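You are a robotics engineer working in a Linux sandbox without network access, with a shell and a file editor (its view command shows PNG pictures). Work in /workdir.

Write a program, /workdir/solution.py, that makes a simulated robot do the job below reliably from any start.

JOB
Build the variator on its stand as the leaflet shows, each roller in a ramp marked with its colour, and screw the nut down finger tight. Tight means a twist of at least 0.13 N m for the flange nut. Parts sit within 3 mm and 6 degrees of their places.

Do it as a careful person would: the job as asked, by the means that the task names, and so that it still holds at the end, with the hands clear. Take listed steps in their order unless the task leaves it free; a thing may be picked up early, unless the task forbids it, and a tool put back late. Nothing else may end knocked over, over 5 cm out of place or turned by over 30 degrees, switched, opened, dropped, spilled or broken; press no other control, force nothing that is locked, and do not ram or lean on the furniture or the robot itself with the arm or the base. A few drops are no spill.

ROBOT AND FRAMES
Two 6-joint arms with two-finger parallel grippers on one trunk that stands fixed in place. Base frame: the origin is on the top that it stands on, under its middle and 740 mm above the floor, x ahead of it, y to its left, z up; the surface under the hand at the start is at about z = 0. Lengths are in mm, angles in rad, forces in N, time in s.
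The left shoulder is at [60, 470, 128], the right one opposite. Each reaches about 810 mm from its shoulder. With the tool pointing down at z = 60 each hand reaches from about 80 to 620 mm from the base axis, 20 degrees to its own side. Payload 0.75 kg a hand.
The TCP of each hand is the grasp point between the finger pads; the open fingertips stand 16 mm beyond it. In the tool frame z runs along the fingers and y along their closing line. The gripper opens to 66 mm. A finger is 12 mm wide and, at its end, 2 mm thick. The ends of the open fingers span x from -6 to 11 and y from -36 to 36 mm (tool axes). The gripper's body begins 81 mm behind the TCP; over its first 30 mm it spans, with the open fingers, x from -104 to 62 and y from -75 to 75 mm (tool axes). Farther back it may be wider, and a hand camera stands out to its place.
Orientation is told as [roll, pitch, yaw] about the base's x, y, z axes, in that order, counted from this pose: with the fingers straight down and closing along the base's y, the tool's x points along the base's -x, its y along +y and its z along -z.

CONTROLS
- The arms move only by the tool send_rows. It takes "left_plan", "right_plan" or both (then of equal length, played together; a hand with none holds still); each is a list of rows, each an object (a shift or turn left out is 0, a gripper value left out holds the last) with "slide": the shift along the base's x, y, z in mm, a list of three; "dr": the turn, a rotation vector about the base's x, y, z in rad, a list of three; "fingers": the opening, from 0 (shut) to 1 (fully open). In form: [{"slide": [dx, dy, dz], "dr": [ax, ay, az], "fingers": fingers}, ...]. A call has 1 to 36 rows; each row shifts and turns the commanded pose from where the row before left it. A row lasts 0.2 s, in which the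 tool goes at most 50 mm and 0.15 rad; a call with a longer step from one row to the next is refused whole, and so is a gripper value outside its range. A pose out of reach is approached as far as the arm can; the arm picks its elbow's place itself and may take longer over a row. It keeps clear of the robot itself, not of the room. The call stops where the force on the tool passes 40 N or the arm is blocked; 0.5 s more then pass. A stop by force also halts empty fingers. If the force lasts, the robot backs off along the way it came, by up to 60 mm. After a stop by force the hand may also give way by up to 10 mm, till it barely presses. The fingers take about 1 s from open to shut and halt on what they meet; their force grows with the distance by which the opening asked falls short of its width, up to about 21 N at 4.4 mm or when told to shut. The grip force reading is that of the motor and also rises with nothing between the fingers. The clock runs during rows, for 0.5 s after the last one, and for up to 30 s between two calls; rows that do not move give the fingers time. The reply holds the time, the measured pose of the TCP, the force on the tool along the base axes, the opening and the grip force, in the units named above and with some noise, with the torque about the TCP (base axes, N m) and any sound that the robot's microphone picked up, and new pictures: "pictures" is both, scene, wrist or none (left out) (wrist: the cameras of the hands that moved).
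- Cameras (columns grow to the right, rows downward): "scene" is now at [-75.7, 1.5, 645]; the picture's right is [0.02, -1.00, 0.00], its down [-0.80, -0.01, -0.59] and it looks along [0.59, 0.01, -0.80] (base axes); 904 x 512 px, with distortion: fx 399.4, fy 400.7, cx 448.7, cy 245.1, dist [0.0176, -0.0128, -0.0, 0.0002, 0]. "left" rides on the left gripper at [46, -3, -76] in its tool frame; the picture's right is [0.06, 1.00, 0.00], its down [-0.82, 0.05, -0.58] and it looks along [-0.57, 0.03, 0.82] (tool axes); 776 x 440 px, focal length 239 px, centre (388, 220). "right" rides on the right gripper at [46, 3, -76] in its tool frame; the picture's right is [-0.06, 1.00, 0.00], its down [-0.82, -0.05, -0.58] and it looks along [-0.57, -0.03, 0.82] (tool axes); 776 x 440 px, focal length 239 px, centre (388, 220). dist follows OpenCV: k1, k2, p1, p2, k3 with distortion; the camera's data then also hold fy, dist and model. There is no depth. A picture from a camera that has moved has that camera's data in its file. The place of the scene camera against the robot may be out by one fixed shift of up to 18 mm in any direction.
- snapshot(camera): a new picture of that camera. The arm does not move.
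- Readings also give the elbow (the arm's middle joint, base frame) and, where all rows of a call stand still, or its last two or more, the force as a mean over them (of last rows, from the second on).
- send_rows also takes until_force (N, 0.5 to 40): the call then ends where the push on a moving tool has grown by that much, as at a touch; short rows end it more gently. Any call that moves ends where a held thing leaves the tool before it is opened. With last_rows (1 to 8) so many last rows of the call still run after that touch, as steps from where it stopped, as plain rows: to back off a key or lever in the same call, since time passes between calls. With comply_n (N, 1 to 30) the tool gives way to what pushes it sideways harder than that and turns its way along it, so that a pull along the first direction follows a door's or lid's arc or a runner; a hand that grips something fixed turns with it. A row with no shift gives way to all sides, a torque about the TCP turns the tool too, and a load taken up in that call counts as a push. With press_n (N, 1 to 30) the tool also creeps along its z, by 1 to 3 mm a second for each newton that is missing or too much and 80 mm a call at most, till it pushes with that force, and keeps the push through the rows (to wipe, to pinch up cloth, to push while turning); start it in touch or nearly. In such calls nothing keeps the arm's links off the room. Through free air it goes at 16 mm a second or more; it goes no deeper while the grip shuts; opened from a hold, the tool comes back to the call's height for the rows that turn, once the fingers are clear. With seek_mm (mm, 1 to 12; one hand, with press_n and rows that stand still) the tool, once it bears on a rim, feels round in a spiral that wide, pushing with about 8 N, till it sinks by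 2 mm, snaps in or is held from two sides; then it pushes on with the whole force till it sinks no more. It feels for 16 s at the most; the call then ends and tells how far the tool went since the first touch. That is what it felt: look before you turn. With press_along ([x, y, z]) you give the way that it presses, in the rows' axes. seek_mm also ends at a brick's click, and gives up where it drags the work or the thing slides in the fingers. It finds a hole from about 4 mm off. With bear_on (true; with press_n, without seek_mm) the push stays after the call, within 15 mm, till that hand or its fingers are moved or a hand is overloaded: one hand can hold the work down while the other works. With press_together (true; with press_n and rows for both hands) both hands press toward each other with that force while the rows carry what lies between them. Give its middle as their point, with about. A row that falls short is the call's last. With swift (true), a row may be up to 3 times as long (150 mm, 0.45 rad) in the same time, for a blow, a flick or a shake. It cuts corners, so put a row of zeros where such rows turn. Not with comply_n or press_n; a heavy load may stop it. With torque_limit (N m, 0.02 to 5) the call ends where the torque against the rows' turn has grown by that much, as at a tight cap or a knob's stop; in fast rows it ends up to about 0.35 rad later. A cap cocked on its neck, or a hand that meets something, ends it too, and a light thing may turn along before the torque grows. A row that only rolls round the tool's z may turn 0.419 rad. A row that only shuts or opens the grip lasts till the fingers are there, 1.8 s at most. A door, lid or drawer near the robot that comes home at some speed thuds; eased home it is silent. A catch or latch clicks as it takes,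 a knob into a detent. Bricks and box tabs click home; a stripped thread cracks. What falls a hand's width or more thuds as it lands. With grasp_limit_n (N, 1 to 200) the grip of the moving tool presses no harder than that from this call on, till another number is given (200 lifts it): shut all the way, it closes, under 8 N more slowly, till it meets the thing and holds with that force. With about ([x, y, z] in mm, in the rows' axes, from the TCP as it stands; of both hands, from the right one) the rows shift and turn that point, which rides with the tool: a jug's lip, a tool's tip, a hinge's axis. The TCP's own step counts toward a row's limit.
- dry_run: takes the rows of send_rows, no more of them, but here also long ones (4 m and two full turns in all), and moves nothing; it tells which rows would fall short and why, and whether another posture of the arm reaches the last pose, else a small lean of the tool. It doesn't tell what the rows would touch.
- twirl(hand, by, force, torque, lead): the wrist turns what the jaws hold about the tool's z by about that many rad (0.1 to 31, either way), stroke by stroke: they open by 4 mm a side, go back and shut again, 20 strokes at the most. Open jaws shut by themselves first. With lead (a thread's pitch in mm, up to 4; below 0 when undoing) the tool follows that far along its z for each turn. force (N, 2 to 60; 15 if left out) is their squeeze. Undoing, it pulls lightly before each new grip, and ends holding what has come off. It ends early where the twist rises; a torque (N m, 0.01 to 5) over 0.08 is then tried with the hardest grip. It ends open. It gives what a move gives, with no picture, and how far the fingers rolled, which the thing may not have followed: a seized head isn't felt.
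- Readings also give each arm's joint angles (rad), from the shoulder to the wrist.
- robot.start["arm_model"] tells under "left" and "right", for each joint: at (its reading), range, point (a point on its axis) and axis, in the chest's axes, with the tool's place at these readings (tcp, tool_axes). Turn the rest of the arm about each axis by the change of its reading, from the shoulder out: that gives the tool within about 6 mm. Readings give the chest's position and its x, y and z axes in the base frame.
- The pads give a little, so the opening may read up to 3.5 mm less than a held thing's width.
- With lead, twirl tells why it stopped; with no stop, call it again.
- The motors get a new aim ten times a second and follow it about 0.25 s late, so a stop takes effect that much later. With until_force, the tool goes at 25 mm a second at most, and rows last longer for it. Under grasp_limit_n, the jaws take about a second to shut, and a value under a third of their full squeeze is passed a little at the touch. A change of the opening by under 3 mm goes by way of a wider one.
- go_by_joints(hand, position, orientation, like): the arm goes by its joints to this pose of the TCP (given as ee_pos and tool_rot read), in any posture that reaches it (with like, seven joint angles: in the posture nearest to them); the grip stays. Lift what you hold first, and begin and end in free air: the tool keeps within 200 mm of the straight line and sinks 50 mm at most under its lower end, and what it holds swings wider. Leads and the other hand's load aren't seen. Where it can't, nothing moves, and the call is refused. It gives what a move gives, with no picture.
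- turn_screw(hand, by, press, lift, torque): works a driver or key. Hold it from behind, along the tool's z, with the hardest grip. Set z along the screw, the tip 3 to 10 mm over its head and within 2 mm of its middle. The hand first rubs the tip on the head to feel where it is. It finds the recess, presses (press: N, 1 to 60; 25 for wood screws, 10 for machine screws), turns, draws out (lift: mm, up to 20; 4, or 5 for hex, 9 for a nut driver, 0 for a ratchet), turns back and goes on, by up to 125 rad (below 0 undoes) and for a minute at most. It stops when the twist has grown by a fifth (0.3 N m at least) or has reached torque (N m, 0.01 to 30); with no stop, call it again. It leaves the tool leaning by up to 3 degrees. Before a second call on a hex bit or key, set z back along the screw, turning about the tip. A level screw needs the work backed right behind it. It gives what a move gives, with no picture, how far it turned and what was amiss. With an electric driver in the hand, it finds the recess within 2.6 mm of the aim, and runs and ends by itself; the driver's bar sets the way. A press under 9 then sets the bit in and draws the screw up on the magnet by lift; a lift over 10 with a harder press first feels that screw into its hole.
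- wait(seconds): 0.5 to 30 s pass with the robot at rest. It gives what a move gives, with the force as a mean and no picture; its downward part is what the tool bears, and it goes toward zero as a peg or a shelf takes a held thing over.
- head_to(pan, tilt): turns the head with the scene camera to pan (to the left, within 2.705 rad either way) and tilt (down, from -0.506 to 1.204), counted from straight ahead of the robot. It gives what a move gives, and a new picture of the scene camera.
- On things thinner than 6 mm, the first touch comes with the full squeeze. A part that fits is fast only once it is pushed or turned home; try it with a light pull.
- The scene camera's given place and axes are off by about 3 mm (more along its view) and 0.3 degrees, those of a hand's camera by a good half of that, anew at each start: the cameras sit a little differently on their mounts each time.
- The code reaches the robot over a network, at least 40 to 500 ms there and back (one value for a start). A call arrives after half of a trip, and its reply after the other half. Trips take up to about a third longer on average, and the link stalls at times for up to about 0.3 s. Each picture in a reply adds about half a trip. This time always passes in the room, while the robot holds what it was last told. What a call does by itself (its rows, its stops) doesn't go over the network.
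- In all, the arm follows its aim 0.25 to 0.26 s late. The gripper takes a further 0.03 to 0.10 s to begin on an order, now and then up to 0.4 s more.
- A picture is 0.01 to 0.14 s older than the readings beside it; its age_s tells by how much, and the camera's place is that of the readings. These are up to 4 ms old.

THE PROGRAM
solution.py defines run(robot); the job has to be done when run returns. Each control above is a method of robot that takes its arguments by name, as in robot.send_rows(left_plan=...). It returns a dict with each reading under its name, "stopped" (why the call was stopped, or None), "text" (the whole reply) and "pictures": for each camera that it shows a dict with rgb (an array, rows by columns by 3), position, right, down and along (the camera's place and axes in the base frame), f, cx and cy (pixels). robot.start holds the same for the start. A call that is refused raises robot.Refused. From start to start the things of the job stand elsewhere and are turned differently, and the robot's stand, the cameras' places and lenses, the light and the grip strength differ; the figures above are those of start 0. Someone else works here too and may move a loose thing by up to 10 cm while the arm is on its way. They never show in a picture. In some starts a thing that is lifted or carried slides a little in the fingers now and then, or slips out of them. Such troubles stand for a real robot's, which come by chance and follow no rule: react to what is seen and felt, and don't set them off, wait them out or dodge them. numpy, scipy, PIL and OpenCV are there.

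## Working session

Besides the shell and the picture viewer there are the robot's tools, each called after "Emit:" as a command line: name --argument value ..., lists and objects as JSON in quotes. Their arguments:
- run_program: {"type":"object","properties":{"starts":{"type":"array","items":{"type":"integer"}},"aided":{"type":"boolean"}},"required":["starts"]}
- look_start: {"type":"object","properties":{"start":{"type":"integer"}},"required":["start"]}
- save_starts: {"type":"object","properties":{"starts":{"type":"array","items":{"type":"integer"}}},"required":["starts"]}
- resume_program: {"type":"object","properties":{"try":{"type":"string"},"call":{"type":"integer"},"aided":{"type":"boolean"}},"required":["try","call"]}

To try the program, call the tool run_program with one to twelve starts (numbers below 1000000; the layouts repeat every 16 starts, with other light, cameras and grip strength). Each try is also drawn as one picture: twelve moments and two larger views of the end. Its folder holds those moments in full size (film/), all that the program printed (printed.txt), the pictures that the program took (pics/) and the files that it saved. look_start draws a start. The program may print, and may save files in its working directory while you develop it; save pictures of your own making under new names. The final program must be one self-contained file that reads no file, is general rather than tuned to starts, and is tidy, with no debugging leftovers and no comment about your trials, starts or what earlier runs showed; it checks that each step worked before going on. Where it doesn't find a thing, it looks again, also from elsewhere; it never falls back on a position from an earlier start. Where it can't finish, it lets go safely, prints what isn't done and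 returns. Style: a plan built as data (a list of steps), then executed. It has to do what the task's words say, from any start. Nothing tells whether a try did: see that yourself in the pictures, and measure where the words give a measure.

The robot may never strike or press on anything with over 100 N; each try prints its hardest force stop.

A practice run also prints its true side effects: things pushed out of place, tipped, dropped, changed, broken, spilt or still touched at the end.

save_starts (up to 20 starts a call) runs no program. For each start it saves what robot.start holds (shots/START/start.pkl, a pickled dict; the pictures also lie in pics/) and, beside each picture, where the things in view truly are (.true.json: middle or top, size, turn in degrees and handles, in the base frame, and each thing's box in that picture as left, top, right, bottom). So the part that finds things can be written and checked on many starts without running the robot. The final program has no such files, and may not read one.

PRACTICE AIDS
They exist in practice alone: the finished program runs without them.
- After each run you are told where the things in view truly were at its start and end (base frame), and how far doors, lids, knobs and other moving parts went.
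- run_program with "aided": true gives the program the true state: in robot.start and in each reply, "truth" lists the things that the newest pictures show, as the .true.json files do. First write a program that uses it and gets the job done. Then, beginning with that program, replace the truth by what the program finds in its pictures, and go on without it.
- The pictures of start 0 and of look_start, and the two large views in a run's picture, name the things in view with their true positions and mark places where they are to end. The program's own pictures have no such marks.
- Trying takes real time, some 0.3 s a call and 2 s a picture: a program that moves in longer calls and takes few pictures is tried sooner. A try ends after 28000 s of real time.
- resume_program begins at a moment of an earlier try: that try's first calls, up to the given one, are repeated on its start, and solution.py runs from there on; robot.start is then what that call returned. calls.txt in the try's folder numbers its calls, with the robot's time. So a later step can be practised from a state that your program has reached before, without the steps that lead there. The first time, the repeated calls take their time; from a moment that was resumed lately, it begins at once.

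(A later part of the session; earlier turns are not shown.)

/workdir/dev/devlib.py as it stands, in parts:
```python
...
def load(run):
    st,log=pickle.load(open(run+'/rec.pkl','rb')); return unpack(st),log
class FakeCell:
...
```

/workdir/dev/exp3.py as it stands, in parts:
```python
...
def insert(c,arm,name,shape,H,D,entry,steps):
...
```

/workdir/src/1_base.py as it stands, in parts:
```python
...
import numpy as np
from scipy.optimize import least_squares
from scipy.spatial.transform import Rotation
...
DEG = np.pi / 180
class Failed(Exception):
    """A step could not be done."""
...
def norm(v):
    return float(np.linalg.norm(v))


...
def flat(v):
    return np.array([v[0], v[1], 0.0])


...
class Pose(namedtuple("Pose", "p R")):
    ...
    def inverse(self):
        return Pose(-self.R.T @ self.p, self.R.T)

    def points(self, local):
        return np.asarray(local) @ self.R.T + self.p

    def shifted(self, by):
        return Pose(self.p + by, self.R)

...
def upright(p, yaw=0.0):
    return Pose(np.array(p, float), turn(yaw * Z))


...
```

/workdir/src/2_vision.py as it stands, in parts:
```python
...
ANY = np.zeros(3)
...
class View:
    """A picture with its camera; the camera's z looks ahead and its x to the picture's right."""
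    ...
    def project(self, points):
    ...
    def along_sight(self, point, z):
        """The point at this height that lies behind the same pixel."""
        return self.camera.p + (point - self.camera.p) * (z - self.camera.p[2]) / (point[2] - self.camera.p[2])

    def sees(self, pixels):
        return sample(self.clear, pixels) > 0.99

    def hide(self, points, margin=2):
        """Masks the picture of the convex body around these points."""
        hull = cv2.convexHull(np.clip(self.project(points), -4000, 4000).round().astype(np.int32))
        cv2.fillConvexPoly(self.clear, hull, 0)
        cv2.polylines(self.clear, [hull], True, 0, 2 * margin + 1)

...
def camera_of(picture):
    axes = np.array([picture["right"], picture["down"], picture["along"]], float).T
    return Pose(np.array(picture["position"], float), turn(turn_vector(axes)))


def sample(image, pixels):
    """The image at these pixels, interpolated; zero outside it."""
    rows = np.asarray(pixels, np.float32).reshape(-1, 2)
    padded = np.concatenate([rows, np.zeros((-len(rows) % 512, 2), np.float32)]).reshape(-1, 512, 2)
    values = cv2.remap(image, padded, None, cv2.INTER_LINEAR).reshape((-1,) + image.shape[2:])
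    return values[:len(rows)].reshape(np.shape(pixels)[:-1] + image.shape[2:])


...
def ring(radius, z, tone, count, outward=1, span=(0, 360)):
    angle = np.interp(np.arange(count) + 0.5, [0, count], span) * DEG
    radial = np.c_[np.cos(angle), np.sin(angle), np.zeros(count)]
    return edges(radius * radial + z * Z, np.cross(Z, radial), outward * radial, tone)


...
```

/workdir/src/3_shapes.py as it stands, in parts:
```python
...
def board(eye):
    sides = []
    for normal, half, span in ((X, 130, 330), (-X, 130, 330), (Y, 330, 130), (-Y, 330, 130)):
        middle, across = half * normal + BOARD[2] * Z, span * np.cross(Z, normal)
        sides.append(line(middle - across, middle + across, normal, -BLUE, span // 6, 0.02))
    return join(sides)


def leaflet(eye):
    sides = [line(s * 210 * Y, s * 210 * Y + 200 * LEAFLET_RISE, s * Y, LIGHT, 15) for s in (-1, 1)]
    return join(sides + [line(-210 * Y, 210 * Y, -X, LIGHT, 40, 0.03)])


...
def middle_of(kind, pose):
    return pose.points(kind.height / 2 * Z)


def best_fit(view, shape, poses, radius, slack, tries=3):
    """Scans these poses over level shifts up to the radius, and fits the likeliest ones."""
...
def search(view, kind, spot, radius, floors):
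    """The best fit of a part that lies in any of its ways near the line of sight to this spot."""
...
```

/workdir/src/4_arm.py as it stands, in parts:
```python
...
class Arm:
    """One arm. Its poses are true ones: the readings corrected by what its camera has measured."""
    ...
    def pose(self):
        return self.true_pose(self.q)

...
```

View /workdir/v/a.png

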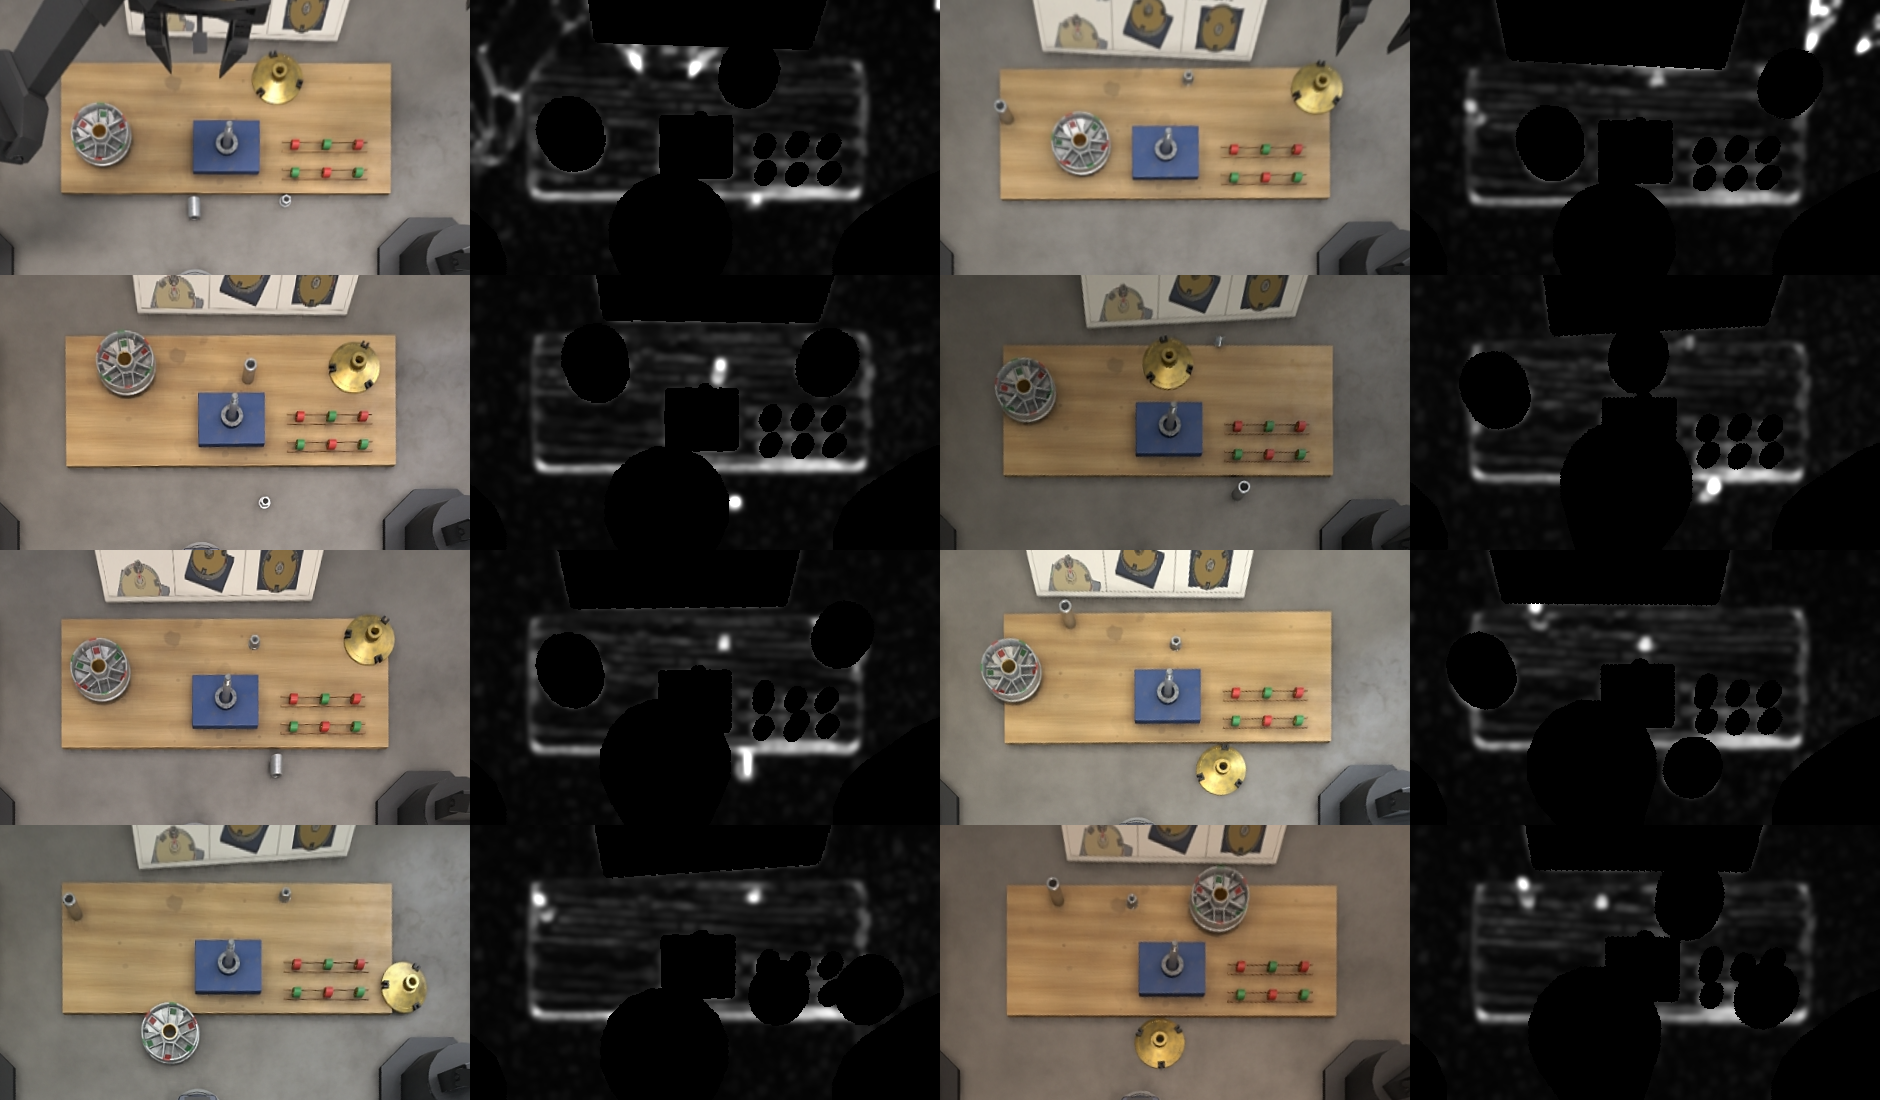

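```bash
cd /workdir && cat > src/5_bench.py <<'E'


# ---------------------------------------------------------------- the bench, from the scene camera

# An upright cylinder that the hands keep away from.
Post = namedtuple("Post", "p radius top")
ROBOT_FEET = [Post(np.zeros(3), 64, 40), Post(np.array([60.0, 470, 0]), 125, 70), Post(np.array([60.0, -470, 0]), 125, 70)]
MAST = Post(np.zeros(3), 35, 700)

CELL = 2.0                                                     # the side of a cell of the chart


def grid(xs, ys):
    """A level grid of points at the height of the board's top."""
    return np.stack(np.meshgrid(np.arange(*xs, CELL), np.arange(*ys, CELL), [BOARD[2]], indexing="ij"), -1)[:, :, 0]


def cylinder(radius, top):
    return np.concatenate([ring(radius, z, ANY, 16).points for z in (0, top)])


def blurred(image, mm):
    return cv2.GaussianBlur(image.astype(np.float32), (0, 0), mm / CELL)


def stand_out(chart):
    """How far each cell's colour departs from its surroundings; long straight edges don't count."""
    changes = []
    for size in ((41, 1, 1), (1, 41, 1)):
        plain = median_filter(chart, size=size)
        changes.append(np.linalg.norm(chart - plain, axis=2) / (plain.mean(2) + 10))
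    return np.minimum(*changes)


class Bench:
    """Where the board, the stand and the leaflet are, and where the parts seem to lie."""

    def __init__(self, picture):
        self.camera = camera_of(picture)
        view, area = View(picture), grid((50, 600), (-540, 400))
        red, _, blue = sample(view.rgb, view.project(area)).transpose(2, 0, 1)
        warmth = (red - blue) / (red + blue + 20)
        bluest = area[np.unravel_index(blurred(warmth, 25).argmin(), warmth.shape)]
        wood = cv2.boxFilter(warmth, -1, tuple(int(2 * half / CELL) for half in BOARD[1::-1]), borderType=cv2.BORDER_CONSTANT)
        middle = flat(area[np.unravel_index(wood.argmax(), wood.shape)])

        poses = [upright(middle + dz * Z, a * DEG) for a in range(-12, 13, 2) for dz in (-12, 0, 12)]
        top = best_fit(view, board, poses, 40, [30, 30, 30, 1e-3, 1e-3, 0.1])
        self.board = upright(flat(top.pose.p), top.pose.yaw)
        self.camera = self.camera.shifted(-top.pose.p[2] * Z)
        view = View(picture, self.camera)

        poses = [upright(bluest, self.board.yaw + a * DEG) for a in range(-90, 90, 10)]
        base = best_fit(view, stand_base, poses, 30, [20, 20, 0.1, 1e-3, 1e-3, 0.1])
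        if min(top.share, base.share) < 0.4:
            raise Failed("the board with the stand is not in view")
        self.stand = upright(flat(base.pose.p) + BOARD[2] * Z, base.pose.yaw)

        behind = self.board.points((BOARD[0] + 50) * X)
        poses = [upright(behind + y * Y, a * DEG) for a in range(-12, 13, 3) for y in (-100, 0, 100)]
        sheet = best_fit(view, leaflet, poses, 70, [30, 30, 1, 0.01, 0.05, 0.1])
        self.leaflet = sheet.pose if sheet.share > 0.3 else self.board @ upright((BOARD[0] + 15) * X)
        self.area = self.board.points(grid((-290, 260), (-480, 450)))
        self.spots = {}

    def off_board(self, points):
        """How far these points lie beyond the board's edge; below 0 on it."""
        return np.max(abs(self.board.inverse().points(points)[..., :2]) - BOARD[:2], -1)

    def floor(self, points):
        return np.where(self.off_board(points) < 0, BOARD[2], 0.0)

    def floors(self, spot, radius):
        """The heights on which a thing near this spot may lie."""
        off = self.off_board(spot)
        return [z for z, possible in ((0.0, off > -radius), (BOARD[2], off < radius)) if possible]

    def peaks(self, score, least, apart, count):
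        """The places where the score is highest."""
        score, found = score.copy(), []
        while len(found) < count and score.max() > least:
            found.append(self.area[np.unravel_index(score.argmax(), score.shape)])
            score[np.linalg.norm(self.area - found[-1], axis=2) < apart] = 0
        return found

    def survey(self, picture, loose):
        """Lists for each kind of part the spots where one may lie, the likeliest first."""
        view = View(picture, self.camera)
        pixels = view.project(self.area)
        chart = sample(view.rgb, pixels)
        view.hide(self.leaflet.points([s * 215 * Y + t * LEAFLET_RISE for s in (-1, 1) for t in (-4, 300)]))
        view.hide(self.stand.points([[x, y, z] for x in (-52, 52) for y in (-67, 67) for z in (0, 14)]), 1)
        view.hide(self.stand.points(cylinder(12, SHAFT_TOP)))
        if PULLEY not in loose:
            view.hide(self.stand.points(cylinder(58, 60)))
        for post in ROBOT_FEET:
            view.hide(post.p + cylinder(post.radius + 5, post.top))
        self.spots = {}

        light = chart.sum(2) + 20
        busy = np.hypot(*np.gradient(np.log(light))) * blurred(view.sees(pixels), 3) ** 8
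        brass = (2 * chart[..., 1] - chart[..., 0] - chart[..., 2]) / light
        for kind, score in ((PULLEY, blurred(busy, 22)), (PLATE, blurred(brass, 20) - blurred(brass, 60))):
            if kind in loose:
                fits = [search(view, kind, spot, 24, self.floors(spot, 50))
                        for spot in self.peaks(score * view.sees(pixels), 0, 60, 2)]
                fits.sort(key=lambda fit: -fit.share)
                self.spots[kind.name] = [middle_of(kind, fit.pose) for fit in fits]
                view.hide(fits[0].pose.points(cylinder(kind.radius, kind.height)))

        hue = (chart[..., 0] - chart[..., 1]) / (chart[..., 0] + chart[..., 1] + 10)
        hue = blurred(hue - median_filter(hue, size=(1, 23)), 3.5) * view.sees(pixels)
        for kind, sign in ((RED_ROLLER, 1), (GREEN_ROLLER, -1)):
            self.spots[kind.name] = [view.along_sight(spot, self.floor(spot) + 9) for spot in self.peaks(sign * hue, 0.13, 16, 5)]
            for spot in self.spots[kind.name]:
                view.hide(spot + cylinder(13, 18) - 9 * Z)

        size = blurred(stand_out(chart) * view.sees(pixels), 6)
        self.size = size
        self.small = self.peaks(size, 0.02, 40, 6)
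E
sed -i 's/^from scipy.optimize import least_squares/from scipy.ndimage import median_filter\nfrom scipy.optimize import least_squares/' src/1_base.py
cat > dev/sv.py <<'E'
import sys,time; sys.path.insert(0,'dev')
from devlib import *
NAME={'sleeve':'steel sleeve','pulley':'variator pulley','ramp plate':'ramp plate','flange nut':'flange nut'}
def truth_of(s):
    T={}
    for k in range(s%16,64,16):
        for f in glob.glob(f'shots/{k}/pics/*.true.json'):
            j=json.load(open(f)); j=j if isinstance(j,list) else j.get('things',j.get('truth'))
            for t in j: T.setdefault(t['name'],t)
    T.setdefault('variator stand',dict(centre=[295,-110 if s%16==15 else -60,49]))
    return T
def arm_mask(st):
    """hide unparked arms: pixels inside thick hulls around the links"""
    pts=[]
    for side in('left','right'):
        a=Arm(FakeCell(st),side); P=a.pose; el=np.array(st[side+'_elbow']); w=P.p-200*P.axis
        cube=np.array([[x,y,z] for x in(-1,1) for y in(-1,1) for z in(-1,1)])
        pts+=[np.r_[a.shoulder+55*cube,el+55*cube],np.r_[w+50*cube,el+50*cube],P.points([[x,y,z] for x in(-110,70) for y in(-90,90) for z in(-200,-60)]),P.points([[x,y,z] for x in(-30,30) for y in(-75,75) for z in(-60,35)])]
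    return pts
def survey(s,loose):
    st=pickle.load(open(f'shots/{s}/start.pkl','rb')); b=Bench(st['pictures']['scene']); M=arm_mask(st)
    init=View.__init__
    def masked(self,*a):
        init(self,*a)
        for m in M: self.hide(m)
    View.__init__=masked
    try: b.survey(st['pictures']['scene'],loose); v=View(st['pictures']['scene'],b.camera)
    finally: View.__init__=init
    return st,b,v
if __name__=='__main__':
  for s in [int(a) for a in sys.argv[1:]]:
    T=truth_of(s); t0=time.time(); st,b,v=survey(s,[SLEEVE,PULLEY,PLATE,NUT])
    off=flat(b.stand.p-T['variator stand']['centre'])
    o=f"{s:2d} t{time.time()-t0:.0f} off{off[:2].round()} lf{(b.leaflet.p-off)[0]:.0f} R{len(b.spots['red roller'])}G{len(b.spots['green roller'])}"
    hid=lambda n:'' if v.sees(v.project(np.array([T[NAME[n]]['centre']])+off))[0] else 'h'
    for k in('pulley','ramp plate'): o+=' %s %.0f%s'%(k[-5:],norm(flat(b.spots[k][0]-off-T[NAME[k]]['centre'])),hid(k))
    o+=' |'
    for p in b.small:
        i=np.unravel_index(np.linalg.norm(b.area-p,axis=2).argmin(),b.size.shape); o+=' %.2f'%b.size[i]
        for k in('sleeve','flange nut'):
            c=np.array(T[NAME[k]]['centre'])+off; d=norm(flat(v.along_sight(p,c[2])-c))
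            if d<35: o+='%s%.0f'%(k[0].upper(),d)
    print(o,hid('sleeve') and 'S-hid',hid('flange nut') and 'F-hid')
E
python dev/sv.py $(seq 0 15) & python dev/sv.py $(seq 16 31) 35 51 > v/o2.txt; wait; cat v/o2.txt
```

```text
 0 t2 off[4. 7.] lf528 R3G3 ulley 20h plate 1h | 0.52S3 0.41F0 0.10 0.09 0.08 0.07  
 1 t2 off[-6.  9.] lf501 R3G3 ulley 3 plate 0h | 0.42S11 0.36F10 0.17S28 0.11 0.10 0.09  
 2 t2 off[ 9. -3.] lf521 R3G3 ulley 2 plate 1 | 0.75F1 0.61S13 0.19S26 0.14 0.12 0.12  
 3 t2 off[-10.   2.] lf524 R3G3 ulley 8 plate 8 | 0.89S10 0.33F3 0.12S30 0.11 0.10 0.10  
 4 t2 off[ 3. -6.] lf516 R3G3 ulley 1 plate 2 | 0.44F1 0.43S15 0.32S25 0.12 0.10 0.10  
 5 t2 off[ 3. -6.] lf514 R3G3 ulley 2 plate 10 | 0.46S13 0.42F0 0.29S26 0.10 0.09 0.09  
 6 t2 off[7. 9.] lf511 R4G3 ulley 2 plate 1 | 0.38F10 0.12 0.11 0.10 0.09 0.09 S-hid 
 7 t2 off[-5.  9.] lf512 R5G3 ulley 3 plate 1 | 0.54S6 0.47F7 0.25S34 0.12 0.11 0.10  
 8 t2 off[3. 1.] lf523 R3G3 ulley 2 plate 2 | 0.62S9 0.54F0 0.11S30 0.10 0.09 0.09  
 9 t2 off[6. 4.] lf509 R4G3 ulley 4 plate 1 | 0.54F5 0.53S8 0.21S31 0.11 0.10 0.09  
10 t2 off[ 6. -6.] lf535 R3G3 ulley 1 plate 0 | 0.62F1 0.35S21 0.12 0.11 0.11 0.11S18  
11 t2 off[-9. -3.] lf493 R3G3 ulley 2 plate 0 | 0.60S13 0.44F7 0.28S26 0.17 0.12 0.11  
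12 t2 off[7. 8.] lf524 R3G3 ulley 2 plate 1 | 0.71F2 0.57S15 0.32S24 0.10 0.10 0.09  
13 t2 off[15.  4.] lf519 R3G3 ulley 5 plate 5 | 0.55S16 0.50F8 0.33S23 0.12 0.12 0.10  
14 t2 off[10. -4.] lf525 R4G3 ulley 1 plate 1 | 0.60S18 0.46F5 0.32S22 0.12 0.11 0.09  
15 t2 off[4. 3.] lf524 R4G3 ulley 0 plate 1 | 0.62S9 0.45F2 0.12S30 0.10 0.10 0.10  
16 t2 off[ 0. -8.] lf529 R3G3 ulley 1 plate 1 | 0.69S6 0.58F1 0.13S34 0.12 0.11 0.09  
17 t2 off[  8. -11.] lf501 R4G3 ulley 2 plate 2 | 0.39F8 0.22S24 0.15 0.12 0.10 0.10 S-hid 
18 t2 off[ 7. -9.] lf522 R4G3 ulley 3 plate 2 | 0.71F2 0.59S14 0.20S25 0.12 0.11 0.09  
19 t2 off[ 3. -9.] lf524 R3G3 ulley 9 plate 0 | 0.75S9 0.21F6 0.10 0.10S31 0.09 0.09  
20 t2 off[-1. 11.] lf517 R3G3 ulley 2 plate 0 | 0.52S15 0.41F2 0.33S24 0.11 0.09 0.08  
21 t2 off[2. 8.] lf514 R3G3 ulley 1 plate 9 | 0.56F1 0.50S13 0.29S26 0.10 0.10 0.09  
22 t2 off[-4. -3.] lf512 R4G3 ulley 3 plate 2 | 0.53S10 0.45F4 0.25S29 0.11 0.11 0.11  
23 t2 off[-6.  4.] lf515 R3G3 ulley 3 plate 2 | 0.63S7 0.46F5 0.12 0.09 0.09 0.08  
24 t2 off[-6. -7.] lf521 R4G3 ulley 1 plate 1 | 0.64F1 0.59S10 0.12S30 0.10 0.10 0.09  
25 t3 off[-3. -3.] lf510 R3G3 ulley 1 plate 1 | 0.55S13 0.52F7 0.26S27 0.12 0.10 0.10  
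26 t2 off[ 9. -4.] lf534 R3G3 ulley 2 plate 52h | 0.50F2 0.13 0.09 0.09 0.09 0.08 S-hid 
27 t2 off[12.  1.] lf495 R4G3 ulley 2 plate 1 | 0.52S10 0.40F4 0.22S29 0.13 0.12 0.10  
28 t2 off[-9.  7.] lf522 R3G3 ulley 2 plate 0 | 0.64F2 0.11 0.10 0.10 0.10 0.10 S-hid 
29 t3 off[  7. -11.] lf518 R3G3 ulley 1 plate 2 | 0.51S15 0.41F9 0.29S24 0.13 0.12 0.11  
30 t2 off[ 6. -3.] lf523 R3G3 ulley 2 plate 1 | 0.45S15 0.36F7 0.31S25 0.12 0.09 0.08  
31 t2 off[  6. -10.] lf524 R4G3 ulley 2 plate 1 | 0.66S8 0.48F1 0.12 0.10 0.10 0.09  
35 t2 off[ 9. -1.] lf523 R4G3 ulley 7 plate 1 | 0.66S9 0.21F8 0.11 0.10 0.10 0.10  
51 t2 off[ 5. -7.] lf524 R3G3 ulley 1 plate 9 | 0.62S8 0.25F5 0.11 0.10 0.10 0.10S32  
```

```bash
cd /workdir && cat >> src/5_bench.py <<'E'
        self.wide = blurred(stand_out(chart) * view.sees(pixels), 16)
        self.view = view
E
cat > dev/sv2.py <<'E'
import sys; sys.path.insert(0,'dev')
from sv import *
for s in [int(a) for a in sys.argv[1:]]:
    T=truth_of(s); st,b,v=survey(s,[SLEEVE,PULLEY,PLATE,NUT]); off=flat(b.stand.p-T['variator stand']['centre'])
    o=f'{s:2d}'
    for k in('sleeve','flange nut'):
      for p in b.small[:2]:
        i=np.unravel_index(np.linalg.norm(b.area-p,axis=2).argmin(),b.size.shape)
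        c=np.array(T[NAME[k]]['centre'])+off; d=norm(flat(v.along_sight(p,c[2])-c))
        if d<22:
            o+=' | %s ratio %.2f'%(k[0],b.wide[i]/b.size[i])
            for K in(SLEEVE,NUT):
                f=search(v,K,p,18,b.floors(p,25)); o+=' %.2f'%f.share
                if K.name==k: o+='(e%.0f t%.0f)'%(norm(flat(middle_of(K,f.pose)-c)),f.pose.tilt/DEG)
    print(o)
E
python dev/sv2.py $(seq 0 15) & python dev/sv2.py $(seq 16 31)  > v/o2.txt; wait; cat v/o2.txt
```

```text
 0 | s ratio 0.42 0.61(e1 t90) 0.54 | f ratio 0.37 0.65 1.00(e1 t0)
 1 | s ratio 0.37 0.73(e3 t0) 0.60 | f ratio 0.36 0.61 0.53(e10 t39)
 2 | s ratio 0.35 0.75(e0 t0) 0.59 | f ratio 0.33 0.67 0.92(e1 t0)
 3 | s ratio 0.39 0.88(e1 t0) 0.71 | f ratio 0.32 0.57 0.57(e12 t32)
 4 | s ratio 0.38 0.74(e1 t0) 0.58 | f ratio 0.34 0.55 0.85(e1 t0)
 5 | s ratio 0.36 0.61(e1 t1) 0.57 | f ratio 0.34 0.70 0.90(e1 t0)
 6 | f ratio 0.34 0.58 0.88(e3 t0)
 7 | s ratio 0.40 0.68(e4 t90) 0.65 | f ratio 0.36 0.51 1.00(e3 t0)
 8 | s ratio 0.34 0.80(e1 t0) 0.63 | f ratio 0.30 0.58 1.00(e1 t0)
 9 | s ratio 0.31 0.88(e7 t0) 0.64 | f ratio 0.36 0.52 0.83(e2 t0)
10 | s ratio 0.37 0.82(e9 t90) 0.46 | f ratio 0.32 0.61 0.96(e1 t0)
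11 | s ratio 0.35 0.67(e2 t1) 0.56 | f ratio 0.36 0.57 0.78(e2 t0)
12 | s ratio 0.39 0.85(e0 t0) 0.70 | f ratio 0.32 0.63 0.94(e1 t0)
13 | s ratio 0.37 0.63(e1 t0) 0.56 | f ratio 0.35 0.49 0.82(e2 t0)
14 | s ratio 0.33 0.76(e0 t1) 0.64 | f ratio 0.36 0.55 0.83(e1 t0)
15 | s ratio 0.44 0.88(e7 t0) 0.83 | f ratio 0.32 0.46 0.82(e1 t0)
16 | s ratio 0.39 0.71(e18 t90) 0.56 | f ratio 0.37 0.75 1.00(e6 t0)
17 | f ratio 0.31 0.67 0.88(e2 t0)
18 | s ratio 0.35 0.67(e6 t90) 0.54 | f ratio 0.32 0.81 0.93(e2 t0)
19 | s ratio 0.39 0.92(e7 t0) 0.72 | f ratio 0.37 0.57 0.61(e7 t37)
20 | s ratio 0.33 0.74(e0 t0) 0.53 | f ratio 0.31 0.57 0.86(e2 t1)
21 | s ratio 0.38 0.73(e0 t0) 0.65 | f ratio 0.32 0.61 1.00(e1 t0)
22 | s ratio 0.34 0.85(e2 t0) 0.65 | f ratio 0.39 0.50 0.88(e3 t0)
23 | s ratio 0.38 0.70(e3 t90) 0.54 | f ratio 0.36 0.51 0.75(e2 t0)
24 | s ratio 0.35 0.85(e1 t0) 0.82 | f ratio 0.31 0.66 0.97(e1 t0)
25 | s ratio 0.31 0.81(e0 t0) 0.68 | f ratio 0.37 0.51 0.88(e2 t0)
26 | f ratio 0.32 0.79 0.99(e2 t0)
27 | s ratio 0.33 0.72(e5 t90) 0.64 | f ratio 0.36 0.64 0.88(e1 t0)
28 | f ratio 0.33 0.73 0.93(e1 t0)
29 | s ratio 0.37 0.79(e1 t0) 0.68 | f ratio 0.39 0.53 0.85(e2 t0)
30 | s ratio 0.35 0.77(e9 t0) 0.68 | f ratio 0.37 0.50 0.82(e6 t34)
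31 | s ratio 0.42 0.86(e0 t0) 0.78 | f ratio 0.32 0.54 0.90(e1 t0)
```

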